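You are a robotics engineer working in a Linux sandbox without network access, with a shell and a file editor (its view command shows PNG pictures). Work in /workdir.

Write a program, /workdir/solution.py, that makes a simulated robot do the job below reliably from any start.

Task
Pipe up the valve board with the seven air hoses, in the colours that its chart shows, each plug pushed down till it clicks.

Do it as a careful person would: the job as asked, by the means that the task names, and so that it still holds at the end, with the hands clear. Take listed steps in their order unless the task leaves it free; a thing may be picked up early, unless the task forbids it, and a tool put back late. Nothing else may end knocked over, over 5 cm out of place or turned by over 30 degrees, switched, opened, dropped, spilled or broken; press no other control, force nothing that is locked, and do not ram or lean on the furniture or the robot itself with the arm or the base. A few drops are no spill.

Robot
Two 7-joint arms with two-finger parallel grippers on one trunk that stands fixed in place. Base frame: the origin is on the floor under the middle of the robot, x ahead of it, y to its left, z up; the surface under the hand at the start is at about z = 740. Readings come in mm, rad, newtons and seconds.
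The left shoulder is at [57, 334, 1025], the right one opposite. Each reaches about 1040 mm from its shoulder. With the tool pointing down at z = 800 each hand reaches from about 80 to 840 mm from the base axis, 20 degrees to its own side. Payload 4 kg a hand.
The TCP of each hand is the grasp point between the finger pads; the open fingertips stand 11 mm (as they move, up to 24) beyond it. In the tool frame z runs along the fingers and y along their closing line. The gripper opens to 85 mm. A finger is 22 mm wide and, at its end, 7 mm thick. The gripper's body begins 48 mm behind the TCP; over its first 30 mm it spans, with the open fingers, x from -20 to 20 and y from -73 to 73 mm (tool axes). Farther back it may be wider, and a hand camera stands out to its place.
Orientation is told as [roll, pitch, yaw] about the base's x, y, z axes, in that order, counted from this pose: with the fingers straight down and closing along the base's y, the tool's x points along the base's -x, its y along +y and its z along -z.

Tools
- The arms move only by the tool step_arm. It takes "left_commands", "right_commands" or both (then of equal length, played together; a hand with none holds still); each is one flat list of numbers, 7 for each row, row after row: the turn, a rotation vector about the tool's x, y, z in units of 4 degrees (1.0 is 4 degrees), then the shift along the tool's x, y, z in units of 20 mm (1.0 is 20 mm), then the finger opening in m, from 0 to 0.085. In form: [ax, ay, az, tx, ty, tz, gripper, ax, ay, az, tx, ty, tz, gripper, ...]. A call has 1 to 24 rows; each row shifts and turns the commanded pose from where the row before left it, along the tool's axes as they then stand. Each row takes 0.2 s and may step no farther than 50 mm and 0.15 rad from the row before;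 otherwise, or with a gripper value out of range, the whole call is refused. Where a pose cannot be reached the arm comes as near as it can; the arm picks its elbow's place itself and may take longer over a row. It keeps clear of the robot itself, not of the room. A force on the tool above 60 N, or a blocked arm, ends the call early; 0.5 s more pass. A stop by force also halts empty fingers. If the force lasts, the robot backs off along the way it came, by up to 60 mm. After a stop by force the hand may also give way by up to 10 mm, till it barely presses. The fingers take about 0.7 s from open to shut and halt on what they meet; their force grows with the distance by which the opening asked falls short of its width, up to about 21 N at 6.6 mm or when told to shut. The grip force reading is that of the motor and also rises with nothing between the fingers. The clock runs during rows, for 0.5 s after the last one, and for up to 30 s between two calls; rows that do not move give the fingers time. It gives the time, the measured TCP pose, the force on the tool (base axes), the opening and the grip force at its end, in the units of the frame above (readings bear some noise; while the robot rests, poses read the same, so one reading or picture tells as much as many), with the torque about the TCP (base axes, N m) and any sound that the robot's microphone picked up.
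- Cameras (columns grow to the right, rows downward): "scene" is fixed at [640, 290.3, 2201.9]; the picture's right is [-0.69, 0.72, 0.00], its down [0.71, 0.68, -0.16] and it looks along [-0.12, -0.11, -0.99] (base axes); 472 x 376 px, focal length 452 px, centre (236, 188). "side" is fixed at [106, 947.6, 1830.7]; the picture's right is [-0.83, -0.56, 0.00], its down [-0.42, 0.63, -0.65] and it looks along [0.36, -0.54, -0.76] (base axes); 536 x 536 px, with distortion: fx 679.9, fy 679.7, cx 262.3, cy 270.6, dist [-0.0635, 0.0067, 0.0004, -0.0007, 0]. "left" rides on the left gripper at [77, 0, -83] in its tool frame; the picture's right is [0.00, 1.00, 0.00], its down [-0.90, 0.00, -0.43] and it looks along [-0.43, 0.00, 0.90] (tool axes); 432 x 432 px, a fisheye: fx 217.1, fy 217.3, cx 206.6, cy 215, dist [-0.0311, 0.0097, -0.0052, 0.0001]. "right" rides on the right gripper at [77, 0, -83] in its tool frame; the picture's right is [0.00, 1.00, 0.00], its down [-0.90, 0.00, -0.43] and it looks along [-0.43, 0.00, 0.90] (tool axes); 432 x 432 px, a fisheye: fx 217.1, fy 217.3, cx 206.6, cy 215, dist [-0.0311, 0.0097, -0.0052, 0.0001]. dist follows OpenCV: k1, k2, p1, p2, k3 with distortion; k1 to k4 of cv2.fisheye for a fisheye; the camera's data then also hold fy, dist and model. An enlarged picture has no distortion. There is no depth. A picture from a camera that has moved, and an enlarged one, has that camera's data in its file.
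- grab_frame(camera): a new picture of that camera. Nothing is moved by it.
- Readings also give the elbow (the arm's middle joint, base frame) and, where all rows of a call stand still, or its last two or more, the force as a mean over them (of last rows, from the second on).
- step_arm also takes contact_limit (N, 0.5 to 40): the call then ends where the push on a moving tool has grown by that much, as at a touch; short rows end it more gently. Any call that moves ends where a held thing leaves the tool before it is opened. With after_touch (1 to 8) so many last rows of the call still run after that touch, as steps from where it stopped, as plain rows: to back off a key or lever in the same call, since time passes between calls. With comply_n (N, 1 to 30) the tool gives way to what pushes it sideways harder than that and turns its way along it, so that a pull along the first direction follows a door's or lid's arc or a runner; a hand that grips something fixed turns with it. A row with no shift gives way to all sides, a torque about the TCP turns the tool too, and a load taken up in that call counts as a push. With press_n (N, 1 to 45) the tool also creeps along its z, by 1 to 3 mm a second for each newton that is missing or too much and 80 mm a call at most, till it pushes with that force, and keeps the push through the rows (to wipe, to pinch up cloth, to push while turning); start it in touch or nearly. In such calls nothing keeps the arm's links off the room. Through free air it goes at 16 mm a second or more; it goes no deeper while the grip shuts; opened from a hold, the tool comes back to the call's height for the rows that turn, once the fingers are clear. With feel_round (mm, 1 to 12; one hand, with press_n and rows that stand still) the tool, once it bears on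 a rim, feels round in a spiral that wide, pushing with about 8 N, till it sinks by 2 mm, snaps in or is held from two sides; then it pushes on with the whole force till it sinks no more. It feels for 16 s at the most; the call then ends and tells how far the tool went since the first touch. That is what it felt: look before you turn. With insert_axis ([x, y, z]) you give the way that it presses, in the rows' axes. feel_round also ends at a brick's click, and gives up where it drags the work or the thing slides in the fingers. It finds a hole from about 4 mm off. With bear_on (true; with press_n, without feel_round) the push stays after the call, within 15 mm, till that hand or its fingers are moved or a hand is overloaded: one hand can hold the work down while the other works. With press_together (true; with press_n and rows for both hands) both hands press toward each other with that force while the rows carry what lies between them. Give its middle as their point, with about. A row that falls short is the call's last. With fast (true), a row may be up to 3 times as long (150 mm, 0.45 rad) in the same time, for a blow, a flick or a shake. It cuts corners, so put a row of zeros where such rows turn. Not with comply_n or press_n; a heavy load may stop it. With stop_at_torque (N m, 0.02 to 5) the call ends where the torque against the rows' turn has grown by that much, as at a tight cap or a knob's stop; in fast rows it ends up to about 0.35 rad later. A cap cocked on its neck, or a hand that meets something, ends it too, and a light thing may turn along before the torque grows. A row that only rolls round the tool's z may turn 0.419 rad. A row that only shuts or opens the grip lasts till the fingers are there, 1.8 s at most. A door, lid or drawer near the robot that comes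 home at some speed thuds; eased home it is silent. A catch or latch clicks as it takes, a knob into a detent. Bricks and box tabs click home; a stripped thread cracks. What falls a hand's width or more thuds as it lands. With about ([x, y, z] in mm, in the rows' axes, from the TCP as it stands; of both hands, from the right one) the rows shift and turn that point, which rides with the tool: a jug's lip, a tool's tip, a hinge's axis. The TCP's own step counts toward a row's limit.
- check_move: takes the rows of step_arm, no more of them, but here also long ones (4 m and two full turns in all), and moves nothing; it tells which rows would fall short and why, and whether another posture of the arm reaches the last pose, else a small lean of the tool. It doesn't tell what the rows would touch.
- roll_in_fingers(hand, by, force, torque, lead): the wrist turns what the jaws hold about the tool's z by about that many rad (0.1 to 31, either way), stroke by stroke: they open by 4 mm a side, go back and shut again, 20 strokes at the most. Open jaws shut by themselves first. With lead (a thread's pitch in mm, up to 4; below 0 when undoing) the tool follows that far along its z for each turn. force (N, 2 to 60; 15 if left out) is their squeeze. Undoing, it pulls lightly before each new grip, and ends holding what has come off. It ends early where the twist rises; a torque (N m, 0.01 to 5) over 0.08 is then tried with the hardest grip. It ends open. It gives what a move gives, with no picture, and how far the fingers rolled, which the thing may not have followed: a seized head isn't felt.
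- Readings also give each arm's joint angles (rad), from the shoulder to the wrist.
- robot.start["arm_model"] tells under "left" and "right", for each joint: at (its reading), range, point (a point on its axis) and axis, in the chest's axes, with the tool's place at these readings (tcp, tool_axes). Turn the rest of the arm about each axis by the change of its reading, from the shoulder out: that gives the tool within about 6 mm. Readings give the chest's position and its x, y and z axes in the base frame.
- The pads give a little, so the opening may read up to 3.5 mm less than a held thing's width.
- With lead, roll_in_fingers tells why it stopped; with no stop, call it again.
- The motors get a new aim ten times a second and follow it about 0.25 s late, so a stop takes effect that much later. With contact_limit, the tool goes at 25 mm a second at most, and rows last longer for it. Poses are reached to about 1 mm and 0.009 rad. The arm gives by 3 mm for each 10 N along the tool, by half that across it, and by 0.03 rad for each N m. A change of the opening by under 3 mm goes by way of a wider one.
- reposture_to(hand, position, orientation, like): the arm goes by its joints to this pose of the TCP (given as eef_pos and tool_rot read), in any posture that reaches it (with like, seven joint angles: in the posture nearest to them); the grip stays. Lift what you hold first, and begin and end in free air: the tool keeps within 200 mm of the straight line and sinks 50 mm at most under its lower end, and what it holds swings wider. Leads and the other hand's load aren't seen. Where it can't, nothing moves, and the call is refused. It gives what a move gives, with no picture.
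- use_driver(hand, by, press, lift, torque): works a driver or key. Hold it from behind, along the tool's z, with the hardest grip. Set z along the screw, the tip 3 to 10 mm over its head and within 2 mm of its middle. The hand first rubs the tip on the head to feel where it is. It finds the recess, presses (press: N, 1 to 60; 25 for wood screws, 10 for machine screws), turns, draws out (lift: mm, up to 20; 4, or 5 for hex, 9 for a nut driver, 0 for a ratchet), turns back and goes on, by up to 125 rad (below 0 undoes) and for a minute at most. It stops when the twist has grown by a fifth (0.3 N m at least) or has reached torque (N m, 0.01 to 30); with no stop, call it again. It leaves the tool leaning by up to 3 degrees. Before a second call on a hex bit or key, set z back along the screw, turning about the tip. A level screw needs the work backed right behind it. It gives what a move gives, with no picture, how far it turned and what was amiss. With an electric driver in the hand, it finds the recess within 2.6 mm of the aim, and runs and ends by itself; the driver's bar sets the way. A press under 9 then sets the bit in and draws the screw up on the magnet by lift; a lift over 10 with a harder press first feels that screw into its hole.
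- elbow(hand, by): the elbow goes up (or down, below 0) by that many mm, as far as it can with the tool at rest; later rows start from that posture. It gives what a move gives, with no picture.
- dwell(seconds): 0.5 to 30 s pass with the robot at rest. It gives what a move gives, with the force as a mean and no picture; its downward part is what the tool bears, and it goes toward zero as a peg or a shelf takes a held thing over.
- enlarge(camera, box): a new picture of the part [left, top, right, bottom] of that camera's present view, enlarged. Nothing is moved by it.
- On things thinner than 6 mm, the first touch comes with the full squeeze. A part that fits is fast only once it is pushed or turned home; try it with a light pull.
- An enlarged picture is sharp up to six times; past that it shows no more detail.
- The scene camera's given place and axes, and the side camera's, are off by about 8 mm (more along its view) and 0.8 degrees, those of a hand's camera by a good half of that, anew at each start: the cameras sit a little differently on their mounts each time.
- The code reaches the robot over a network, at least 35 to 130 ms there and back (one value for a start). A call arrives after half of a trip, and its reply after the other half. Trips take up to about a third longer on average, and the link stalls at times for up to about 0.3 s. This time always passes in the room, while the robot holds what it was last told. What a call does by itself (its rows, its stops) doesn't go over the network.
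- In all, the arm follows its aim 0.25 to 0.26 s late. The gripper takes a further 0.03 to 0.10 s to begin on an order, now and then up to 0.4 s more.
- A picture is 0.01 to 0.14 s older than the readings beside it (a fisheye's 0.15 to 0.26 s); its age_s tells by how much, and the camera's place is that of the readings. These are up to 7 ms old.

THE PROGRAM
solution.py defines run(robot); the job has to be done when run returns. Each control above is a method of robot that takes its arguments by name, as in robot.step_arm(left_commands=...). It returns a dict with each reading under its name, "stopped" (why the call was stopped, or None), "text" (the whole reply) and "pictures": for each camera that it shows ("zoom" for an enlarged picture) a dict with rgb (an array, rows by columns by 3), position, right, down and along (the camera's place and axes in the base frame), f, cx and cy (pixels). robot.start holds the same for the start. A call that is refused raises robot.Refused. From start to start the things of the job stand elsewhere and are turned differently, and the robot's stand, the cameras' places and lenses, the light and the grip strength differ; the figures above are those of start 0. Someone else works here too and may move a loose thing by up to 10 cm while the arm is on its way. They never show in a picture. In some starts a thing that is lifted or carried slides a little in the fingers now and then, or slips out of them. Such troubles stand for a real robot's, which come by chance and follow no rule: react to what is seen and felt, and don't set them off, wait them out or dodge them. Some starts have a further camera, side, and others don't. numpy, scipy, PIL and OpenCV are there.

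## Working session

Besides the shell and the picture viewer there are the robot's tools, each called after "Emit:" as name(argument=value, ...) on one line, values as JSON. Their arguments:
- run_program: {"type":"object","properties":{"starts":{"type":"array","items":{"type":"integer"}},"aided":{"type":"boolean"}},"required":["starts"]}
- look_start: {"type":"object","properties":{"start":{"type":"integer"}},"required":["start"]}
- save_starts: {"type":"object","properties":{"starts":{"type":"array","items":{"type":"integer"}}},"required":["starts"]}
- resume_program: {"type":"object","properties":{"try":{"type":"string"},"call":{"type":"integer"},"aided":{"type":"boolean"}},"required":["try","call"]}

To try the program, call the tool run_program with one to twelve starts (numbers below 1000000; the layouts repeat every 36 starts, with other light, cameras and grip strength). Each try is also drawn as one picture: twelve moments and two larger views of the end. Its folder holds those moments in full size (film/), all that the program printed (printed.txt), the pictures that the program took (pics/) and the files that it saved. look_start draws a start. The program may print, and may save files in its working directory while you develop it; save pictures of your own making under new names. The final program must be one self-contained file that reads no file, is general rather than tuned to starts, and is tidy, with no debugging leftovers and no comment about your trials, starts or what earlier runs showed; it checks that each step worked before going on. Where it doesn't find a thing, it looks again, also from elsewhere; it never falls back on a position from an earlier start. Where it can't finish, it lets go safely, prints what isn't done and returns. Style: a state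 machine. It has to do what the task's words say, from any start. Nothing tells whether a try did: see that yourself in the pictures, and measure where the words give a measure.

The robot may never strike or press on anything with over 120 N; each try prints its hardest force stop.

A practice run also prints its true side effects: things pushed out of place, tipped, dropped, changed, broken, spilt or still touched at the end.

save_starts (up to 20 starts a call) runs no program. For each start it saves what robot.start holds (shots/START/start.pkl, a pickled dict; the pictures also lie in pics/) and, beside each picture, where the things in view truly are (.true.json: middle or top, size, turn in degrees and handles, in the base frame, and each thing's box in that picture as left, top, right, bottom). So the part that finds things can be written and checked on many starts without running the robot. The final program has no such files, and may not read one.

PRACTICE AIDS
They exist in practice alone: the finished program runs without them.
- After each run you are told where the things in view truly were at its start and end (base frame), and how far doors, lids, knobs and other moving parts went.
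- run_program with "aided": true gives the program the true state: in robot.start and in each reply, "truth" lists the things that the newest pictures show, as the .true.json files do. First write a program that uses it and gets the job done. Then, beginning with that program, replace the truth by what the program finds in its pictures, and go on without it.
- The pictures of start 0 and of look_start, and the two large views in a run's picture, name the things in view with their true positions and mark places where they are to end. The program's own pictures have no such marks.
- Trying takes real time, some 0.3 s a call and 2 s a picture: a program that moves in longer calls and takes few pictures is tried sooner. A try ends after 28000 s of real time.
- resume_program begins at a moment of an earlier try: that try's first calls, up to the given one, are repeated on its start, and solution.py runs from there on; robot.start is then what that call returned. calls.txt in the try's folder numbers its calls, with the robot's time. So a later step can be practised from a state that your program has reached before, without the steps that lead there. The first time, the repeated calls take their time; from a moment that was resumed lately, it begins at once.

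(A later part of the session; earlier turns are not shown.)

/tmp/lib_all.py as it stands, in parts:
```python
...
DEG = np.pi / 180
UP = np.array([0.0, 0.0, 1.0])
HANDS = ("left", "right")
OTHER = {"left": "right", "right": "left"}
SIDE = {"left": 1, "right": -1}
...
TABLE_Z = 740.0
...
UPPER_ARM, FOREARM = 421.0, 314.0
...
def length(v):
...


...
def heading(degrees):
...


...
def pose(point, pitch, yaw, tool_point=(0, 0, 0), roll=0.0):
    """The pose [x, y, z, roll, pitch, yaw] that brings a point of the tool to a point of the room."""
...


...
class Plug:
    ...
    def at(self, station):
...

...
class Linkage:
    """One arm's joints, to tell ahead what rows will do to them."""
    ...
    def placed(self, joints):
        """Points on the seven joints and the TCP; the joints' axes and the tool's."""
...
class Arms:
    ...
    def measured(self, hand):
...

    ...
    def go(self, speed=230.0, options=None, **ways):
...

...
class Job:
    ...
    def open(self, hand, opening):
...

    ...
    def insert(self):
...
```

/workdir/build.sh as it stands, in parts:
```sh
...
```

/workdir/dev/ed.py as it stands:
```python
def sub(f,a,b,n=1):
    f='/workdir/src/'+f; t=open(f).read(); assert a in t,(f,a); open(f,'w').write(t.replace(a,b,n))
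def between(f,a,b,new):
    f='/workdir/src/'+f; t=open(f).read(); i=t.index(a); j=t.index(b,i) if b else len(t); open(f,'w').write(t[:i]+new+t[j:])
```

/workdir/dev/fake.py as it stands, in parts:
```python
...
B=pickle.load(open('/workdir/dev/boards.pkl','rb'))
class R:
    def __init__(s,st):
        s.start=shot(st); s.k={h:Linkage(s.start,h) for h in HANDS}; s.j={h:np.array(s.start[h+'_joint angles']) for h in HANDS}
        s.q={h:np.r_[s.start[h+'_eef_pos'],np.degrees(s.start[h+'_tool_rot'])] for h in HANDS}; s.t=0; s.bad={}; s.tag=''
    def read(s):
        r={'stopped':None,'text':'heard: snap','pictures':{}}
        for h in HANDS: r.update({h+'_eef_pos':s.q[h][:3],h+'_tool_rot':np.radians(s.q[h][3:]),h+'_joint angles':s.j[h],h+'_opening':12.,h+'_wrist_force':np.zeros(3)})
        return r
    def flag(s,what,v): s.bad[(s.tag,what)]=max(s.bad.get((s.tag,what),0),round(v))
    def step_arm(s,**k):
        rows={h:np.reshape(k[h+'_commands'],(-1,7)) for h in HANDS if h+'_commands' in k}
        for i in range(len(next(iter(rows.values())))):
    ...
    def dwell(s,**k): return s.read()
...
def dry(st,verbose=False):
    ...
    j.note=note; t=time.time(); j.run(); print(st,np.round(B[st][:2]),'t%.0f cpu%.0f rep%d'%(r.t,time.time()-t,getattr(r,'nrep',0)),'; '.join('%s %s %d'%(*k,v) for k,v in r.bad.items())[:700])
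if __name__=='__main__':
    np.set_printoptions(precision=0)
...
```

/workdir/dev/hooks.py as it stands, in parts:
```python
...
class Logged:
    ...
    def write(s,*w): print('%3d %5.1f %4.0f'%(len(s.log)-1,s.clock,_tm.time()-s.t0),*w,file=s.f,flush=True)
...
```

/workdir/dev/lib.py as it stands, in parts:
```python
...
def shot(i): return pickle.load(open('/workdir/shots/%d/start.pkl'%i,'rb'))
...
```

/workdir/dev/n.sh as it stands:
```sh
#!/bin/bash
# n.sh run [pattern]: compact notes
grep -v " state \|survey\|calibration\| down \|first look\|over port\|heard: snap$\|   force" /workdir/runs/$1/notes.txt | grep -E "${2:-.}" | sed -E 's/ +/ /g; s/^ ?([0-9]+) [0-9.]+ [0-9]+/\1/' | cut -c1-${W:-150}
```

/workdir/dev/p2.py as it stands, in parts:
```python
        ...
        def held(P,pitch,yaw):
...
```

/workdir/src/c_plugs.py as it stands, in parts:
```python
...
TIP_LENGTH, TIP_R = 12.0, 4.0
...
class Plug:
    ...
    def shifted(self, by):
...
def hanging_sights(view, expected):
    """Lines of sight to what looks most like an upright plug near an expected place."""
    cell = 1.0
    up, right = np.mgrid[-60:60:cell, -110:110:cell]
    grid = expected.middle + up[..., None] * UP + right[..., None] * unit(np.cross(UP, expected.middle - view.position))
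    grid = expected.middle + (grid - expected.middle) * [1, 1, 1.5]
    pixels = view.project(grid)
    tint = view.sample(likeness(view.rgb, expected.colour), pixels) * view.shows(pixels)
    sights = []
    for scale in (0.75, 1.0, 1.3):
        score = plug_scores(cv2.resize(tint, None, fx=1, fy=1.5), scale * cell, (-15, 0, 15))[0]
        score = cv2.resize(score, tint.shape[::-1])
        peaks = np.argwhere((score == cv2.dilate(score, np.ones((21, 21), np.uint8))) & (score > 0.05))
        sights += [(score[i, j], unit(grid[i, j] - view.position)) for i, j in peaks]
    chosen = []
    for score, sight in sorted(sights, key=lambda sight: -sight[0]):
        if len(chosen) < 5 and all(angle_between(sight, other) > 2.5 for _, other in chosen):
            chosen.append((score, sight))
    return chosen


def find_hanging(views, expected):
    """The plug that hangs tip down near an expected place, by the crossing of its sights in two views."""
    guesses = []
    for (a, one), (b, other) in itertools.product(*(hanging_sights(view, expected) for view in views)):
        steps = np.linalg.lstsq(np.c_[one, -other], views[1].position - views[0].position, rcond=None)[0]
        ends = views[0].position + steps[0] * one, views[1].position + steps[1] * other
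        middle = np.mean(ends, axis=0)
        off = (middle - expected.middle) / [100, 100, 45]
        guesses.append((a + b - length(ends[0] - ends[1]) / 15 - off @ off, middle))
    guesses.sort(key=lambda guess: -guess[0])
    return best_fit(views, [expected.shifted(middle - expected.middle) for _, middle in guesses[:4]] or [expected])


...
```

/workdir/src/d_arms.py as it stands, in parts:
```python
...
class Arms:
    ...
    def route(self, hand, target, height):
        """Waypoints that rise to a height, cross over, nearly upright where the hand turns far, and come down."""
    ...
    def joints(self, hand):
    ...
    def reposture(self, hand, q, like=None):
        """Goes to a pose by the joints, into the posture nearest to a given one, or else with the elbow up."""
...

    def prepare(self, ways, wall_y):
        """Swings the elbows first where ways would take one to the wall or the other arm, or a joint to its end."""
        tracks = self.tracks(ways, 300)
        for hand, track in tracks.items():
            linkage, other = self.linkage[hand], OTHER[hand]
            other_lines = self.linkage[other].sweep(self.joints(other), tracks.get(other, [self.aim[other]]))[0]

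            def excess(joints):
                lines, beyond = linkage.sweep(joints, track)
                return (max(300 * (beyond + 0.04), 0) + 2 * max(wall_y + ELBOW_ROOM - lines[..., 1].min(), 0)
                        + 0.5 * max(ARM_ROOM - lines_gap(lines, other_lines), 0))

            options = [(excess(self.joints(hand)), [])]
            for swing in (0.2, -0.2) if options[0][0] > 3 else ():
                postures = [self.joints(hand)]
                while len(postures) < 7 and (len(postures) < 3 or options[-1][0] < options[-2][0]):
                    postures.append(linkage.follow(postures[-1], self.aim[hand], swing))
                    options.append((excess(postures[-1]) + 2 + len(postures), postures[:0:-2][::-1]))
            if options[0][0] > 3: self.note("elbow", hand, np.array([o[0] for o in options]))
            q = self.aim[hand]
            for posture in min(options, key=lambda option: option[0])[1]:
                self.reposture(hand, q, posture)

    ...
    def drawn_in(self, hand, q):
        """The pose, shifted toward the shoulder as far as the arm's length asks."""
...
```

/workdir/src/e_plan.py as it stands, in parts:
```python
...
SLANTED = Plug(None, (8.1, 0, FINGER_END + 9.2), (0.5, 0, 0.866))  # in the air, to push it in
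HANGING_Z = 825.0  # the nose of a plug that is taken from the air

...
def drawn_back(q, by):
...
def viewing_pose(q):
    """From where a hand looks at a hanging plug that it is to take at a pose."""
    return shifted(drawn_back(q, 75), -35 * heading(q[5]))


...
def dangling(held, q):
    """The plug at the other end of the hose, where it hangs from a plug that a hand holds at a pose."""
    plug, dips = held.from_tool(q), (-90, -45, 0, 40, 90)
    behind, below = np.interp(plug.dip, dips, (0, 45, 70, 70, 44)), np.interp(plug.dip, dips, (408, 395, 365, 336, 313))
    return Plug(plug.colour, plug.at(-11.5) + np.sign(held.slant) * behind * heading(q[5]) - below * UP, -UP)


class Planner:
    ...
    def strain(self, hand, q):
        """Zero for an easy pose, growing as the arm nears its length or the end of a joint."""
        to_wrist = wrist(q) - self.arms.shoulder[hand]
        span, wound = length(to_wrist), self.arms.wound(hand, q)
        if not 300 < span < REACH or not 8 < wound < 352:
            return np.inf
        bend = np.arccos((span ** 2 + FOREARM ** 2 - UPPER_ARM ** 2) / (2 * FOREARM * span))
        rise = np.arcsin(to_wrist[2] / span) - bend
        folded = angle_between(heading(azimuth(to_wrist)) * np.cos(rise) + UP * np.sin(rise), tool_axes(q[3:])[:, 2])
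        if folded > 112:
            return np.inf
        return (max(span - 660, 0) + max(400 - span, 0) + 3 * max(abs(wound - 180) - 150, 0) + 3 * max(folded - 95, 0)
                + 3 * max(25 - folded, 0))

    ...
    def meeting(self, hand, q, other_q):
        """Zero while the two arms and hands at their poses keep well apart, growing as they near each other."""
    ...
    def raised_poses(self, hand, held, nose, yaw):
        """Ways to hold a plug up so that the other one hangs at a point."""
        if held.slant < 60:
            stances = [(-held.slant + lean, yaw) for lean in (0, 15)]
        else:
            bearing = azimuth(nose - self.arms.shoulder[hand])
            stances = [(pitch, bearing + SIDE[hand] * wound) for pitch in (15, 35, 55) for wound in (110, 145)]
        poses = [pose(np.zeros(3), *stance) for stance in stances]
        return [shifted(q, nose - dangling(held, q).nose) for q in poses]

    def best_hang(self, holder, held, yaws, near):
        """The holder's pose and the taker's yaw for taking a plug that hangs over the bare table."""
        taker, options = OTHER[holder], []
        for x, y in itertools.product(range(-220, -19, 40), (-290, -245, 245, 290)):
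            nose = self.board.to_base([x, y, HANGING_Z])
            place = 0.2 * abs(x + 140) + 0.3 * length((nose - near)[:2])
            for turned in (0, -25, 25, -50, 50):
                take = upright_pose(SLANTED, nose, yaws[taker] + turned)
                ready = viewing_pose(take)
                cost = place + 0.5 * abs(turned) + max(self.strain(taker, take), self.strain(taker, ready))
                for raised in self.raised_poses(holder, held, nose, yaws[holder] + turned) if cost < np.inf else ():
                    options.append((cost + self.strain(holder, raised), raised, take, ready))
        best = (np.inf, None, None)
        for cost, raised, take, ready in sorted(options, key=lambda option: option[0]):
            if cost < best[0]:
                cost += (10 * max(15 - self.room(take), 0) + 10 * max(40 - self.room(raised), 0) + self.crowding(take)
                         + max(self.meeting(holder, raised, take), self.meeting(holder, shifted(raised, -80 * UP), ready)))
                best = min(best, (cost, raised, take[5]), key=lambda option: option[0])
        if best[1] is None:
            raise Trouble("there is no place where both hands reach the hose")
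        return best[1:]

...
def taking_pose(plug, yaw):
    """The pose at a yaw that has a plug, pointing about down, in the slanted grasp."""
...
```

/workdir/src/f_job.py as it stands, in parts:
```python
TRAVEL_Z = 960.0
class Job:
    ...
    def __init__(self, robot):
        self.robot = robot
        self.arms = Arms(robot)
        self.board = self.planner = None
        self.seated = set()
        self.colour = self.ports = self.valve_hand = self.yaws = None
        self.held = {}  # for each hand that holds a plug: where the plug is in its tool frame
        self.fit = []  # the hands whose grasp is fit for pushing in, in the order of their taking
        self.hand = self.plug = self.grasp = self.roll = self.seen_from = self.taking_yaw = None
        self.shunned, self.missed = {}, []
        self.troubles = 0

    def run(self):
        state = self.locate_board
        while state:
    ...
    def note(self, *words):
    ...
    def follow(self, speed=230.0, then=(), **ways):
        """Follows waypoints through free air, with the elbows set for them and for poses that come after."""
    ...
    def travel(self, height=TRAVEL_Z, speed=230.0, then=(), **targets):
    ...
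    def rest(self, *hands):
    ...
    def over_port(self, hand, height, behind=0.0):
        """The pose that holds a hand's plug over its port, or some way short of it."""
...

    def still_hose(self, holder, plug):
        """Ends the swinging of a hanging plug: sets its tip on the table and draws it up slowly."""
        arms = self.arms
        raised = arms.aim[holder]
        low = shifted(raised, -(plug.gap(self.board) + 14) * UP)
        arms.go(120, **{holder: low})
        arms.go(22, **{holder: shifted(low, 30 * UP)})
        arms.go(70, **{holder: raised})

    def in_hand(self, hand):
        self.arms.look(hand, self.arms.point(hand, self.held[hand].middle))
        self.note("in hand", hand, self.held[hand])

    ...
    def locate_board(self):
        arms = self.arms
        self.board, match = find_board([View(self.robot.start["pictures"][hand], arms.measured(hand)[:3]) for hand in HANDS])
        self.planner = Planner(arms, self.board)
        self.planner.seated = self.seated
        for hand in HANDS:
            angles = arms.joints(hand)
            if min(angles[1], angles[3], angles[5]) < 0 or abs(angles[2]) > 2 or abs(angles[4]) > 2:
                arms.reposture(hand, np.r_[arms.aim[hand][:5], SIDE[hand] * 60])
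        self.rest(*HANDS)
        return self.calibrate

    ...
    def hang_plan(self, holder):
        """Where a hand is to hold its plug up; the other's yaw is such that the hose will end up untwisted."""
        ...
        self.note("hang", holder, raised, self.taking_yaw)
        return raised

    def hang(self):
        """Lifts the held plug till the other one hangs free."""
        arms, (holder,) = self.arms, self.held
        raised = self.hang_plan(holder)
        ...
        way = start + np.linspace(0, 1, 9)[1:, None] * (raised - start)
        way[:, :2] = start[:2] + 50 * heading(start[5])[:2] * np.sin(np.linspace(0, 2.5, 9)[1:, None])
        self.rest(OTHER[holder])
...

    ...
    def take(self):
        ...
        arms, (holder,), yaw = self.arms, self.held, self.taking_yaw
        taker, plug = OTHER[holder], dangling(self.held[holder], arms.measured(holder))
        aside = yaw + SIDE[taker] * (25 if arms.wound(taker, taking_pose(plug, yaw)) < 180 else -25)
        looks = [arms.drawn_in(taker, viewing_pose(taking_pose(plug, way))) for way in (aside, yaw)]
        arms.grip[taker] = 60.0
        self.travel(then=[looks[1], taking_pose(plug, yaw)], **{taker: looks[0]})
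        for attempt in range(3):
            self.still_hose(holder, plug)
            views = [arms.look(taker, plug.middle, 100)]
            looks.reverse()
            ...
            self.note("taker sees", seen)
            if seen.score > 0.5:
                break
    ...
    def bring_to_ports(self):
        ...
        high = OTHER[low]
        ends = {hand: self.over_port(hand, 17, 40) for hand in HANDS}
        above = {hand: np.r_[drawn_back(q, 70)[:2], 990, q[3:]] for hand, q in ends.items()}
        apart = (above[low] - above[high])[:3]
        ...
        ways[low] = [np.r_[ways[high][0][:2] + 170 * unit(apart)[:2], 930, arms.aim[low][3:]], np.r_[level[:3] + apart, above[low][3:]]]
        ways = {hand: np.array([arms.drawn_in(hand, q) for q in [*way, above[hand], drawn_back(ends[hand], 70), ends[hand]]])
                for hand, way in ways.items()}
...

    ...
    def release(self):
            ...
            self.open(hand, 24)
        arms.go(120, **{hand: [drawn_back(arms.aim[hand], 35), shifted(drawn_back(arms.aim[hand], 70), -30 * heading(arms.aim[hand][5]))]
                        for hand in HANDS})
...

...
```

View /workdir/v/m.png

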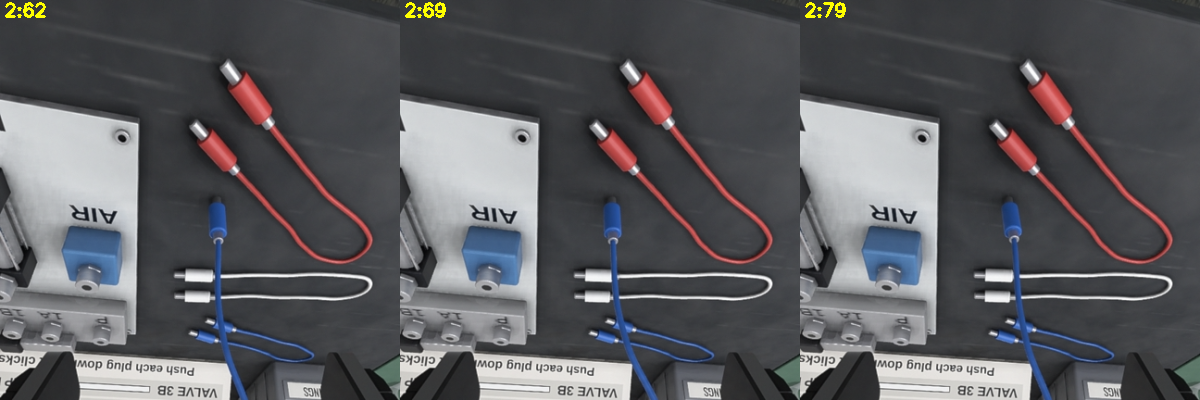

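```bash
cd /workdir && cat > /tmp/e.py <<'E'
from ed import *
sub('e_plan.py',"HANGING_Z = 825.0  # the nose of a plug that is taken from the air","STANDING_Z = TABLE_Z + TIP_LENGTH  # the nose of a plug that hangs from its hose and stands on its tip\nSLACK = 12.0  # how far the hose is let down after the tip has touched")
sub('e_plan.py',"x, y, HANGING_Z","x, y, STANDING_Z")
sub('e_plan.py',"shifted(q, nose - dangling(held, q).nose) for","shifted(q, nose - SLACK * UP - dangling(held, q).nose) for")
sub('e_plan.py',"so that the other one hangs at a point","so that the other one stands at a point")
sub('e_plan.py',"cost + self.strain(holder, raised), raised","cost + self.strain(holder, shifted(raised, 45 * UP)), raised")
sub('e_plan.py',"self.meeting(holder, shifted(raised, -80 * UP), ready)","self.meeting(holder, raised, ready)")
sub('e_plan.py',"(408, 395, 365, 336, 313)","(408, 395, 366, 336, 311)")
sub('e_plan.py',"return shifted(drawn_back(q, 75), -35 * heading(q[5]))","return shifted(drawn_back(q, 75), -25 * heading(q[5]))")
between('f_job.py',"    def still_hose(self","    def in_hand(",'')
sub('f_job.py',"        return raised\n\n","        self.standing_pose = raised\n        return shifted(raised, 45 * UP)\n\n")
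sub('f_job.py',"self.taking_yaw = None","self.taking_yaw = self.standing_pose = None")
sub('f_job.py',"taker, plug = OTHER[holder], dangling(self.held[holder], arms.measured(holder))","taker, plug = OTHER[holder], dangling(self.held[holder], self.standing_pose).shifted(SLACK * UP)")
sub('f_job.py',"            self.still_hose(holder, plug)\n","""            if attempt:
                arms.go(60, **{holder: shifted(self.standing_pose, 30 * UP)})
                self.robot.dwell(seconds=3)
            arms.go(25, **{holder: self.standing_pose})
            self.robot.dwell(seconds=0.5)
""")
sub('f_job.py',"if seen.score > 0.5:","if seen.score > 0.5 and seen.dip > 68:")
sub('f_job.py',"plug.middle, 100)","plug.middle, 90)",5)
sub('c_plugs.py',"up, right = np.mgrid[-60:60:cell, -110:110:cell]","up, right = np.mgrid[-50:50:cell, -100:100:cell]")
sub('c_plugs.py',"/ [100, 100, 45]","/ [100, 100, 20]")
E
PYTHONPATH=dev python3 /tmp/e.py && cd dev && python3 fake.py 13 hang && (python3 fake.py 0,1,2,3,4,5 & python3 fake.py 6,7,8,9,10,11; wait) | grep -v "^All"; cd ..; ./build.sh
```

```text
   2A hang hang left [ 551.  275. 1133.    0.   15.  142.] 20.0
   2A let_hang hang right [ 430.  271. 1072.    0.  -30.   45.] 275.0
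   2B hang hang right [ 530. -150. 1142.    0.   35. -126.] 15.0
   2B let_hang hang left [ 425.  273. 1082.    0.  -15.   40.] -270.0
   1B hang hang left [ 551.  275. 1133.    0.   15.  142.] 25.0
   1B let_hang hang right [ 459.  286. 1072.    0.  -30.   25.] 295.0
   3A hang hang right [ 540. -137. 1133.    0.   15. -126.] -10.0
   3A let_hang hang left [ 455. -172. 1072.    0.  -30.  -10.] -260.0
   1A hang hang left [ 551.  275. 1133.    0.   15.  142.] 25.0
   1A let_hang hang right [ 459.  286. 1072.    0.  -30.   25.] 295.0
   3B hang hang right [ 468. -143. 1142.    0.   35.  -89.] 0.0
   3B let_hang hang left [ 499. -158. 1072.    0.  -30.  -25.] -295.0
   P hang hang left [ 498.  285. 1142.    0.   35.  141.] 20.0
   P let_hang hang right [ 470.  271. 1072.    0.  -30.   45.] 295.0
All seven hoses are plugged in.
13 [648.  64.] t441 cpu5 rep0 2B take hands 10; 2B take arms 22
0 [696. 112.] t449 cpu6 rep1 2B take hands 41; 2B take arms 34
1 [752. 112.] t460 cpu6 rep1 2A take arms 1; 2B take hands 22; 2B take arms 14; 3A take arms 1; P take arms 1
2 [700.  64.] t447 cpu5 rep1 2B take hands 41; 2B take arms 43
3 [656. -88.] t443 cpu5 rep0 2B bring_to_ports taut 324; 1B take hands 39; 1B take arms 41; P take hands 1; P take arms 2
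4 [604. -40.] t452 cpu6 rep4 P let_hang lj1 4; P take arms 43; P bring_to_ports lj1 1
5 [604.  12.] t451 cpu6 rep6 3B take arms 126; 3B let_hang arms 131; 3B bring_to_ports arms 121; 3B insert arms 90; 3B release arms 86; P let_hang arms 49; P take lj1 1; P take arms 35; P bring_to_ports arms 34; P bring_to_ports lj1 0; P release arms 5
6 [700.  60.] t447 cpu5 rep1 2B take hands 15; 2B take arms 26
7 [596.  56.] t457 cpu6 rep9 1B take arms 117; 1B let_hang arms 112; 1B bring_to_ports arms 117; 1A let_hang arms 114; 1A let_hang lj1 1; 1A take arms 112; 1A bring_to_ports arms 116; 1A insert arms 23; 1A release arms 14
8 [596. -32.] t457 cpu7 rep8 2A take arms 5; 3A let_hang arms 63; 3A take arms 88; 3A bring_to_ports arms 38; 3A bring_to_ports rj1 0; 3A release arms 0; 3B take arms 70; 3B let_hang arms 87; 3B bring_to_ports arms 69; P take arms 5
9 [608.  64.] t461 cpu6 rep12 1B take arms 125; 1B let_hang arms 107; 1B let_hang lj1 2; 1B bring_to_ports arms 120; 1B insert arms 18; 1B release arms 10; 1A let_hang arms 111; 1A let_hang lj1 2; 1A let_hang lj6 0; 1A take arms 125; 1A bring_to_ports arms 114; 1A bring_to_ports lj6 0; 1A insert arms 29; 1A release arms 20; 3B take arms 2
10 [652. -36.] t444 cpu5 rep0 
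11 [700.  56.] t448 cpu5 rep0 2B take hands 12; 2B take arms 24
1380 solution.py
```

```bash
cd /workdir/dev && python3 - <<'E'
t=open('fake.py').read()
t=t.replace("    def flag(s,what,v): s.bad","""    def flag(s,what,v):
        if v>s.bad.get((s.tag,what),0): s.at[(s.tag,what)]=[s.q[h].round() for h in HANDS]+[s.k[h].placed(s.j[h])[0][3].round() for h in HANDS]
        s.bad""").replace("s.bad={};","s.bad={}; s.at={};")
t=t.replace("if __name__","""    if 'at' in verbose:
        for k,v in r.at.items():
            if r.bad[k]>20: print('    ',k,r.bad[k],*v)
if __name__""")
open('fake.py','w').write(t)
E
python3 fake.py 2,3,9 at | grep -v "^All"; python3 fake.py 9 hang elbow line| head -24
```

```text
2 [700.  64.] t447 cpu5 rep1 2B take hands 41; 2B take arms 43
     ('2B take', 'hands') 41 [466. -47. 960.  -0. -22.  58.] [ 502. -150. 1187.   -0.   35. -125.] [ 285.  138. 1324.] [  91. -351. 1444.]
     ('2B take', 'arms') 43 [455. -89. 960.  -0. -24.  55.] [ 502. -150. 1187.   -0.   35. -125.] [ 278.  100. 1302.] [  91. -351. 1444.]
3 [656. -88.] t443 cpu5 rep0 2B bring_to_ports taut 324; 1B take hands 39; 1B take arms 41; P take hands 1; P take arms 2
     ('2B bring_to_ports', 'taut') 324 [387.  -8. 915.  -0. -30.   0.] [ 656. -213.  906.    0.  -30.   90.] [ 185.  207. 1407.] [ 370. -389. 1303.]
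     ('1B take', 'hands') 39 [ 496.  125. 1187.    0.   35.  122.] [456.  33. 960.  -0. -22. -58.] [  96.  344. 1444.] [ 313. -166. 1319.]
     ('1B take', 'arms') 41 [ 496.  125. 1187.    0.   35.  122.] [456.  33. 960.  -0. -22. -58.] [  96.  344. 1444.] [ 313. -166. 1319.]
9 [608.  64.] t461 cpu6 rep12 1B take arms 125; 1B let_hang arms 107; 1B let_hang lj1 2; 1B bring_to_ports arms 120; 1B insert arms 18; 1B release arms 10; 1A let_hang arms 111; 1A let_hang lj1 2; 1A let_hang lj6 0; 1A take arms 125; 1A bring_to_ports arms 114; 1A bring_to_ports lj6 0; 1A insert arms 29; 1A release arms 20; 3B take arms 2
     ('1B take', 'arms') 125 [488. 373. 929.   0. -30. -72.] [ 459.  286. 1117.    0.  -30.   25.] [ 406.  210. 1233.] [ 254.  -73. 1296.]
     ('1B let_hang', 'arms') 107 [528. 438. 911.   0. -23. -90.] [ 466.  289. 1063.    0.  -30.   25.] [ 436.  257. 1200.] [ 272.  -83. 1292.]
     ('1B bring_to_ports', 'arms') 120 [590. 339. 936.  -0. -30. -67.] [ 440.  240. 1049.    0.  -30.   16.] [ 385.  208. 1263.] [ 262. -114. 1324.]
     ('1A let_hang', 'arms') 111 [529. 440. 912.   0. -22. -91.] [ 466.  289. 1062.    0.  -30.   25.] [ 443.  256. 1182.] [ 278.  -84. 1287.]
     ('1A take', 'arms') 125 [480. 370. 888.   0. -30. -65.] [ 459.  286. 1117.    0.  -30.   25.] [ 400.  207. 1241.] [ 259.  -73. 1293.]
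     ('1A bring_to_ports', 'arms') 114 [556. 363. 905.   0. -30. -65.] [ 455.  253. 1055.    0.  -30.   18.] [ 402.  209. 1238.] [ 275. -108. 1310.]
     ('1A insert', 'arms') 29 [608. 174. 826.  -0. -30. -90.] [499.  44. 849.   0. -30.   0.] [ 390.  118. 1178.] [ 322. -192. 1324.]
    next_line line {'left': '2A', 'right': 'RAM OUT'} {'left': np.float64(250.0), 'right': np.float64(20.0)}
   2A hang hang left [ 498.  285. 1142.    0.   35.  142.] 20.0
   2A let_hang hang right [ 430.  271. 1072.    0.  -30.   45.] 275.0
   2A next_line line {'right': '2B', 'left': 'RAM BACK'} {'right': np.float64(-270.0), 'left': np.float64(40.0)}
   2B hang hang right [ 550. -143. 1142.    0.   35.  -92.] 15.0
   2B let_hang hang left [ 385.  273. 1082.    0.  -15.   40.] -270.0
   2B next_line line {'left': '1B', 'right': 'SLIDE BACK'} {'left': np.float64(270.0), 'right': np.float64(0.0)}
   1B hang hang left [ 551.  275. 1133.    0.   15.  142.] 25.0
   1B let_hang hang right [ 459.  286. 1072.    0.  -30.   25.] 295.0
   1B next_line line {'right': '3A', 'left': 'CLAMP OUT'} {'right': np.float64(-250.0), 'left': np.float64(0.0)}
   3A hang hang right [ 468. -143. 1142.    0.   35.  -89.] 0.0
   3A let_hang hang left [ 419. -158. 1072.    0.  -30.  -25.] -275.0
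   3A next_line line {'left': '1A', 'right': 'SLIDE OUT'} {'left': np.float64(270.0), 'right': np.float64(0.0)}
   1A hang hang left [ 551.  275. 1133.    0.   15.  142.] 25.0
   1A let_hang hang right [ 459.  286. 1072.    0.  -30.   25.] 295.0
   1A next_line line {'right': '3B', 'left': 'CLAMP BACK'} {'right': np.float64(-270.0), 'left': np.float64(0.0)}
   3B hang hang right [ 438. -165. 1146.    0.   55. -122.] 0.0
   3B let_hang hang left [ 499. -158. 1072.    0.  -30.  -25.] -295.0
   3B next_line line {'left': 'P', 'right': 'AIR'} {'left': np.float64(270.0), 'right': np.float64(20.0)}
   P hang hang left [ 498.  285. 1142.    0.   35.  142.] 20.0
   P let_hang hang right [ 430.  271. 1072.    0.  -30.   45.] 295.0
All seven hoses are plugged in.
9 [608.  64.] t461 cpu6 rep12 1B take arms 125; 1B let_hang arms 107; 1B let_hang lj1 2; 1B bring_to_ports arms 120; 1B insert arms 18; 1B release arms 10; 1A let_hang arms 111; 1A let_hang lj1 2; 1A let_hang lj6 0; 1A take arms 125; 1A bring_to_ports arms 114; 1A bring_to_ports lj6 0; 1A insert arms 29; 1A release arms 20; 3B take arms 2
```

```bash
cd /workdir/dev && cat > /tmp/t.py <<'E'
import sys; sys.path.insert(0,'/workdir/dev')
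import fake; from fake import *
np.set_printoptions(precision=2)
o=R.step_arm; o2=R.reposture_to
def sa(s,**k):
    r=o(s,**k)
    if s.tag[:2] in('2B','1B') and 'left_commands' in k and len(k['left_commands'])>40: print(s.tag,s.q['left'].round(),s.j['left'],s.k['left'].placed(s.j['left'])[0][3].round())
    return r
def rp(s,hand,**k):
    r=o2(s,hand,**k)
    if s.tag[:2] in('2B','1B'): print('REP',hand,s.j[hand])
    return r
R.step_arm=sa; R.reposture_to=rp
print(Linkage(shot(9),'left').limits.T)
dry(9,[])
E
python3 /tmp/t.py | cut -c1-170 | head -40
```

```text
[[-3.05 -2.2  -3.05  0.03 -3.05 -2.04 -3.05]
 [ 3.05  2.2   3.05  2.53  3.05  2.04  3.05]]
2B take [ 477. -208.  850.    0.  -30.   40.] [ 0.99  1.29 -0.75  0.51  1.19  1.7   1.12] [ 289.   -2. 1146.]
2B take [ 539. -183.  785.    0.  -30.   15.] [ 0.75  1.23 -0.77  0.99  1.33  1.29  1.26] [ 354.   66. 1169.]
2B let_hang [ 393.  251. 1110.    0.  -16.   39.] [-1.08  0.13 -1.65  1.7   0.4   1.38  1.83] [  72.  378. 1443.]
2B take [ 385.  273. 1082.    0.  -15.   40.] [-1.24  0.17 -1.78  1.8   0.43  1.3   1.81] [  68.  394. 1441.]
2B bring_to_ports [386. 112. 849.   0. -30.  40.] [-1.57 -0.73 -2.19  2.04 -0.09  0.58  1.74] [  43.   46. 1335.]
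2B release [488. 394. 960.   0.   0.  90.] [-2.69 -0.54 -2.14  1.66 -0.48  1.21  2.23] [ 252.  219. 1383.]
1B hang [ 551.  275. 1178.    0.   15.  142.] [-2.54 -0.44 -2.    1.11 -0.64  1.68  1.02] [ 203.  214. 1403.]
1B take [ 551.  275. 1133.    0.   15.  142.] [-2.49 -0.44 -2.    1.27 -0.63  1.55  1.07] [ 198.  206. 1402.]
REP left [-2.39 -0.65 -1.54  1.27 -0.93  1.75  1.26]
1B let_hang [480. 370. 868.   0. -30. -65.] [-2.83 -1.13 -1.59  1.96 -1.37  1.87 -0.42] [ 422.  202. 1198.]
1B take [508. 381. 850.   0. -30. -90.] [-2.93 -1.19 -1.73  1.64 -1.3   1.91 -0.22] [ 441.  234. 1177.]
1B take [504. 318. 785.   0. -30. -65.] [-2.73 -1.26 -1.75  2.   -1.59  1.76 -0.47] [ 425.  158. 1146.]
REP left [-2.78 -1.13 -1.9   2.   -1.52  1.57 -0.46]
1B bring_to_ports [608. 174. 839.  -0. -30. -90.] [-2.62 -1.12 -1.97  1.43 -1.43  1.65 -0.79] [ 385.  128. 1201.]
1B release [509. 360. 960.  -0.  -5. 105.] [-2.56 -0.61 -2.11  1.58 -0.45  1.24  1.83] [ 257.  184. 1367.]
All seven hoses are plugged in.
9 [608.  64.] t461 cpu6 rep12 1B take arms 125; 1B let_hang arms 107; 1B let_hang lj1 2; 1B bring_to_ports arms 120; 1B insert arms 18; 1B release arms 10; 1A let_hang ar
```

```bash
cd /workdir && cat > /tmp/e.py <<'E'
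from ed import *
sub('e_plan.py','''        if folded > 112:
            return np.inf
''','''        if folded > 112:
            return np.inf
        steep = np.arcsin(to_wrist[2] / span) + np.arcsin(FOREARM * np.sin(bend) / UPPER_ARM)
''')
sub('e_plan.py',"                + 3 * max(25 - folded, 0))","                + 3 * max(25 - folded, 0) + 8 * max(steep / DEG - 74, 0))")
between('f_job.py',"        for hand in HANDS:\n            angles = arms.joints(hand)","        self.rest(*HANDS)\n        return self.calibrate",'''        for hand in HANDS:
            arms.raise_elbow(hand, np.r_[arms.aim[hand][:5], SIDE[hand] * 60])
''')
sub('d_arms.py','''    def prepare(self''','''    def raise_elbow(self, hand, q):
        """Where an arm's joints have wandered far from its plain posture, brings it back to that at a pose."""
        angles = self.joints(hand)
        if min(angles[1], angles[3], angles[5]) < 0 or not -1.3 < SIDE[hand] * angles[2] < 0.5 or abs(angles[4]) > 2:
            try:
                self.reposture(hand, q)
            except self.robot.Refused:
                self.note("refused", hand, angles)

    def prepare(self''')
sub('f_job.py','''        self.troubles = 0
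        self.yaws''','''        self.troubles = 0
        for hand in HANDS:
            self.arms.raise_elbow(hand, self.arms.aim[hand])
        self.yaws''')
between('f_job.py',"        aside = yaw + SIDE[taker]","        arms.grip[taker] = 60.0",'''        looks = [viewing_pose(taking_pose(plug, yaw + way)) for way in (-25, 25, 0)]
        aside = min(looks[:2], key=lambda q: self.planner.strain(taker, q) + self.planner.meeting(taker, q, self.standing_pose))
        looks = [arms.drawn_in(taker, q) for q in (aside, looks[2])]
''')
sub('f_job.py',"        self.travel(then=[looks[1], taking_pose(plug, yaw)], **{taker: looks[0]})","""        way = [looks[0]]
        if length((arms.aim[taker] - looks[0])[:2]) > 200:
            way = arms.route(taker, shifted(looks[0], 70 * UP - 70 * heading(looks[0][5])), TRAVEL_Z)[:-1] + way
        self.follow(then=[looks[1], taking_pose(plug, yaw)], **{taker: way})""")
E
PYTHONPATH=dev python3 /tmp/e.py && cd dev && sed -i 's/^class R:/class R:\n    Refused=KeyError/' fake.py && cat > all.sh <<'E'
cd /workdir/dev; (python3 fake.py $(seq -s, 0 17) $@ > /tmp/f1 & python3 fake.py $(seq -s, 18 35) $@ > /tmp/f2; wait); cat /tmp/f1 /tmp/f2 | grep -v "^All" | grep -v "rep[0-9]* $" | cut -c1-260
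E
bash all.sh
```

```text
0 [696. 112.] t452 cpu6 rep3 1B take arms 25; 1A take arms 22
1 [752. 112.] t462 cpu6 rep5 1B take arms 5; P bring_to_ports lroom 5
2 [700.  64.] t451 cpu5 rep2 1B take arms 17
3 [656. -88.] t447 cpu5 rep3 2B take arms 34; 2B bring_to_ports taut 324; 3B take arms 7
4 [604. -40.] t451 cpu5 rep2 2B take arms 10
5 [604.  12.] t443 cpu5 rep2 2B take arms 19; 1B take arms 15; 1A take arms 7
6 [700.  60.] t452 cpu5 rep3 1B take arms 8; 1A take arms 7
7 [596.  56.] t448 cpu5 rep2 1B take arms 20; 3A take arms 19; 1A take arms 7
9 [608.  64.] t447 cpu5 rep2 1B take arms 14; 3A hang rroom 4; 1A take arms 14
10 [652. -36.] t451 cpu5 rep3 2A take arms 19
11 [700.  56.] t452 cpu5 rep2 1B take arms 16
12 [652. -84.] t450 cpu5 rep2 2B bring_to_ports taut 324; 3B take arms 4
13 [648.  64.] t450 cpu5 rep5 1B take arms 15; 3A take arms 18; 1A take arms 15
14 [656.  68.] t446 cpu5 rep2 1B take arms 20; 3A take arms 11; 1A take arms 19
15 [700.  12.] t451 cpu5 rep2 2B take arms 22
16 [644. -88.] t448 cpu5 rep2 2B bring_to_ports taut 324
18 [700.  68.] t448 cpu5 rep5 1B take arms 25; 1A take arms 8
19 [604.  12.] t445 cpu5 rep1 2B take arms 30; 1A take arms 8
20 [604.  64.] t447 cpu5 rep1 2B hang rroom 0; 2B take hands 3; 1B take arms 22; 1A take arms 21
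21 [656. -84.] t452 cpu6 rep6 2B take arms 32; 2B bring_to_ports taut 324
22 [600.  68.] t449 cpu5 rep1 1A take arms 10; 3B hang rroom 22
23 [596. -44.] t451 cpu5 rep2 2B take arms 21
24 [600. -44.] t452 cpu5 rep2 2B take arms 18; 3B hang rroom 13
25 [604. -92.] t459 cpu5 rep4 2B bring_to_ports taut 324
26 [704.  56.] t456 cpu5 rep5 2B hang rroom 7
27 [608. -36.] t450 cpu5 rep2 2B take arms 10; 3B hang rroom 14
30 [704.  60.] t451 cpu5 rep2 1B take arms 16
31 [604. -44.] t451 cpu5 rep2 2B take arms 18
32 [596.   8.] t454 cpu5 rep3 2B take arms 26
33 [604. -44.] t450 cpu5 rep2 2B take arms 13
35 [652.  16.] t451 cpu5 rep3 1B take arms 7
```

```bash
cd /workdir/dev && python3 fake.py 3,19,22,0 at | grep "^   "
```

```text
     ('2B take', 'arms') 34 [ 379. -314.  960.    0.  -29.    0.] [ 561. -302. 1178.   -0.   15. -145.] [ 186.   -3. 1250.] [ 186. -320. 1427.]
     ('2B bring_to_ports', 'taut') 324 [387.  -8. 915.   0. -30.   0.] [ 656. -213.  905.    0.  -30.   90.] [ 189.  208. 1407.] [ 377. -300. 1301.]
     ('2B take', 'arms') 30 [ 334. -244.  942.   -0.  -30.    5.] [ 470. -179. 1178.   -0.   15.  -96.] [ 201.   43. 1299.] [ 155. -317. 1435.]
     ('3B hang', 'rroom') 22 [469. 394. 960.  -0.   0.  90.] [ 396. -256. 1191.   -0.   55.  -89.] [ 194.  488. 1391.] [ 119. -383. 1438.]
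     ('1B take', 'arms') 25 [ 602.  328. 1178.    0.   15.  148.] [402. 309. 960.   0. -29.  -0.] [ 228.  379. 1408.] [ 183.    3. 1251.]
     ('1A take', 'arms') 22 [ 602.  328. 1178.    0.   15.  148.] [409. 327. 939.   0. -30.   0.] [ 229.  397. 1404.] [ 179.   22. 1222.]
```

```bash
cd /workdir && cat > /tmp/e.py <<'E'
from ed import *
between('f_job.py',"        if length((arms.aim[taker] - looks[0])[:2]) > 200:","        self.follow(then=[looks[1]",'''        if length((arms.aim[taker] - looks[0])[:2]) > 200:
            above = np.r_[(looks[0][:3] - 15 * heading(looks[0][5]))[:2], TRAVEL_Z, looks[0][3:]]
            turned = np.r_[0.6 * arms.aim[taker][:2] + 0.4 * above[:2], above[2:]]
            way = [arms.drawn_in(taker, q) for q in (turned, above)] + way
''')
sub('f_job.py',"np.linspace(0, 2.5, 9)","np.linspace(0, np.pi, 9)")
sub('f_job.py',"np.r_[drawn_back(q, 70)[:2], 990, q[3:]]","np.r_[q[:2], 990, q[3:]]")
sub('f_job.py',"[*way, above[hand], drawn_back(ends[hand], 70), ends[hand]]","[*way, above[hand], ends[hand]]")
sub('f_job.py',"self.over_port(hand, 17, 40)","self.over_port(hand, 17, 25)")
sub('f_job.py',"[drawn_back(arms.aim[hand], 35), shifted(drawn_back(arms.aim[hand], 70), -30 * heading(arms.aim[hand][5]))]","[drawn_back(arms.aim[hand], 35), shifted(drawn_back(arms.aim[hand], 70), -15 * heading(arms.aim[hand][5]))]")
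E
PYTHONPATH=dev python3 /tmp/e.py && bash dev/all.sh; ./build.sh
```

```text
4 [604. -40.] t459 cpu5 rep2 1B take rj7 1
20 [604.  64.] t455 cpu5 rep2 2B take hands 3
28 [652.  16.] t460 cpu5 rep4 2A take rj7 3
1396 solution.py
```

Emit:
run_program(starts=[2,13], aided=true)

```text
start 2: the program ran to its end; ended at 88 s after 48 calls; force stops 0; side effects: ah blue1 b is still touched; picture: runs/021_start2/film.png
truly, at the start (base frame, mm): red air hose middle [480.0, 415.0, 744.0]; red hose plug middle [425.0, 314.0, 746.0], turned 160.0 degrees; red hose plug middle [466.0, 305.0, 746.0], turned 161.0 degrees; blue air hose middle [532.0, 409.0, 744.0]; blue hose plug middle [514.0, 298.0, 746.0], turned -4.0 degrees; blue hose plug middle [551.0, 298.0, 746.0], turned -2.0 degrees; blue air hose middle [602.0, -318.0, 743.0]; blue hose plug middle [585.0, -205.0, 746.0], turned 178.0 degrees; blue hose plug middle [625.0, -207.0, 746.0], turned -2.0 degrees; blue air hose middle [777.0, 453.0, 743.0]; blue hose plug middle [713.0, 359.0, 746.0], turned 155.0 degrees; blue hose plug middle [750.0, 343.0, 746.0], turned -24.0 degrees; white air hose middle [476.0, -300.0, 743.0]; white hose plug middle [461.0, -187.0, 746.0], turned 177.0 degrees; white hose plug middle [501.0, -189.0, 746.0], turned 177.0 degrees; white air hose middle [619.0, 425.0, 743.0]
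truly, at the end (base frame, mm): red air hose middle [565.0, 341.0, 820.0]; red hose plug middle [532.0, 310.0, 749.0], turned 131.0 degrees; red hose plug middle [480.0, 301.0, 749.0], turned 119.0 degrees; blue air hose middle [555.0, 323.0, 955.0]; blue hose plug middle [549.0, 311.0, 763.0], turned 107.0 degrees; blue hose plug middle [537.0, 257.0, 1128.0], turned 97.0 degrees; blue air hose middle [602.0, -318.0, 743.0]; blue hose plug middle [585.0, -205.0, 746.0], turned 178.0 degrees; blue hose plug middle [625.0, -207.0, 746.0], turned -2.0 degrees; blue air hose middle [777.0, 453.0, 743.0]; blue hose plug middle [713.0, 359.0, 746.0], turned 155.0 degrees; blue hose plug middle [750.0, 343.0, 746.0], turned -24.0 degrees; white air hose middle [476.0, -300.0, 743.0]; white hose plug middle [461.0, -187.0, 746.0], turned 177.0 degrees; white hose plug middle [501.0, -189.0, 746.0], turned 177.0 degrees; white air hose middle [619.0, 425.0, 743.0]
Not plugged in: 2A, RAM OUT, 2B, RAM BACK, 1B, SLIDE BACK, 3A, CLAMP OUT, 1A, SLIDE OUT, 3B, CLAMP BACK, P, AIR

start 13: the program ran to its end; ended at 110 s after 65 calls; force stops 0; side effects: ah blue5 b is still touched; ah blue5 is still touched; picture: runs/021_start13/film.png
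truly, at the start (base frame, mm): red air hose middle [461.0, 444.0, 743.0]; red hose plug middle [420.0, 338.0, 746.0], turned 169.0 degrees; red hose plug middle [460.0, 330.0, 746.0], turned -10.0 degrees; blue air hose middle [527.0, 450.0, 743.0]; blue hose plug middle [500.0, 340.0, 746.0], turned 176.0 degrees; blue hose plug middle [540.0, 337.0, 746.0], turned -3.0 degrees; blue air hose middle [441.0, -293.0, 744.0]; blue hose plug middle [476.0, -185.0, 746.0], turned 150.0 degrees; blue hose plug middle [518.0, -206.0, 746.0], turned 149.0 degrees; blue air hose middle [650.0, 424.0, 744.0]; blue hose plug middle [667.0, 315.0, 746.0], turned 18.0 degrees; blue hose plug middle [703.0, 320.0, 746.0], turned 20.0 degrees; white air hose middle [418.0, -316.0, 744.0]; white hose plug middle [387.0, -200.0, 746.0], turned -168.0 degrees; white hose plug middle [420.0, -210.0, 747.0], turned -155.0 degrees; white air hose middle [595.0, 420.0, 743.0]
truly, at the end (base frame, mm): red air hose middle [460.0, 444.0, 743.0]; red hose plug middle [421.0, 338.0, 747.0], turned 167.0 degrees; red hose plug middle [463.0, 330.0, 746.0], turned -6.0 degrees; blue air hose middle [527.0, 450.0, 743.0]; blue hose plug middle [500.0, 340.0, 746.0], turned 176.0 degrees; blue hose plug middle [540.0, 337.0, 746.0], turned -3.0 degrees; blue air hose middle [441.0, -293.0, 744.0]; blue hose plug middle [476.0, -185.0, 746.0], turned 150.0 degrees; blue hose plug middle [518.0, -206.0, 746.0], turned 149.0 degrees; blue air hose middle [635.0, 106.0, 892.0]; blue hose plug middle [676.0, 121.0, 813.0], turned 77.0 degrees; blue hose plug middle [531.0, 130.0, 826.0], turned 123.0 degrees; white air hose middle [418.0, -316.0, 744.0]; white hose plug middle [387.0, -200.0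, 746.0], turned -168.0 degrees; white hose plug middle [420.0, -210.0, 747.0], turned -155.0 degrees; white air hose middle [594.0, 420.0, 743.0]
Not plugged in: 2A, RAM OUT, 2B, RAM BACK, 1B, SLIDE BACK, 3A, CLAMP OUT, 1A, SLIDE OUT, 3B, CLAMP BACK, P, AIR
```

```bash
cd /workdir; dev/n.sh 021_start2 | grep -v "gaps" | tail -8; dev/n.sh 021_start13 | grep -v "gaps"; python3 dev/pics.py 320 5 021_start2:30-41 021_start13:30-126
```

```text
26 hang left [ 533.5 270.1 1143.2 0. 35. 106.3] 10.0
34 expected <blue [523.4 304.7 751.9] az-180 dip90 s0.00>
34 taker sees <blue [542. 301.2 752.5] az-119 dip64 s0.91> | T-e [-0.4 0.4 0.1] tilt 22/26
41 expected <blue [523.4 304.7 751.9] az-180 dip90 s0.00>
41 taker sees <blue [547.6 304.8 751.5] az-111 dip66 s0.86> | T-e [-2.3 -0.2 1. ] tilt 21/24
48 expected <blue [523.4 304.7 751.9] az-180 dip90 s0.00>
48 taker sees <blue [548.2 306.8 752.2] az-104 dip68 s0.88> | T-e [-0.2 -0. 0.1] tilt 20/22
48 TROUBLE no plug is seen to hang from the hose
16 line {'left': '2A', 'right': 'RAM OUT'} {'left': np.float64(250.0), 'right': np.float64(20.0)}
18 way 0 <blue [672.3 304.3 746.5] az-70 dip0 s0.81> left 0
22 second look <blue [670.8 304.8 746.8] az-72 dip-1 s0.97> | T-e [-0.3 -0.8 -0.6] tilt 90/91
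28 hang left [ 556.5 271.2 1132.6 0. 15. 141.3] 20.0
30 elbow right [ 27.7 127.2 207.6 4. 5. ]
38 expected <blue [514.4 305. 751. ] az-180 dip90 s0.00>
38 taker sees <blue [506.1 319.8 751.6] az-24 dip83 s0.83> | T-e [-1.8 -1.4 0.9] tilt 8/7
42 taker sees <blue [507.7 318.8 751.6] az-74 dip88 s0.88> | T-e [-1.6 -0.1 0.9] tilt 3/2
44 in hand right <blue [ 8.2 0. 32.5] az-0 dip-60 sl30 s0.00> | T-e [-1.1 0.3 -0.4] tilt 2/5
44 hang right [ 436.9 267.5 1070.8 0. -29.9 45. ] 275.0
52 expected <blue [474.4 305. 751. ] az-180 dip90 s0.00>
52 taker sees <blue [545.1 233.7 750.9] az-6 dip89 s0.34>
59 expected <blue [474.4 305. 751. ] az-180 dip90 s0.00>
59 taker sees <blue [473.7 286. 752.1] az-82 dip81 s0.75> | T-e [ 0.6 -0.8 0.5] tilt 10/9
62 taker sees <blue [474.1 284.3 751.8] az-83 dip82 s0.97> | T-e [0.1 1.1 0.8] tilt 10/8
64 in hand left <blue [ 8.7 0. 33.6] az0 dip-60 sl30 s0.00> | T-e [-1. 0.6 0.1] tilt 10/9
65 TROUBLE the left hand has no plug in its fingers
```

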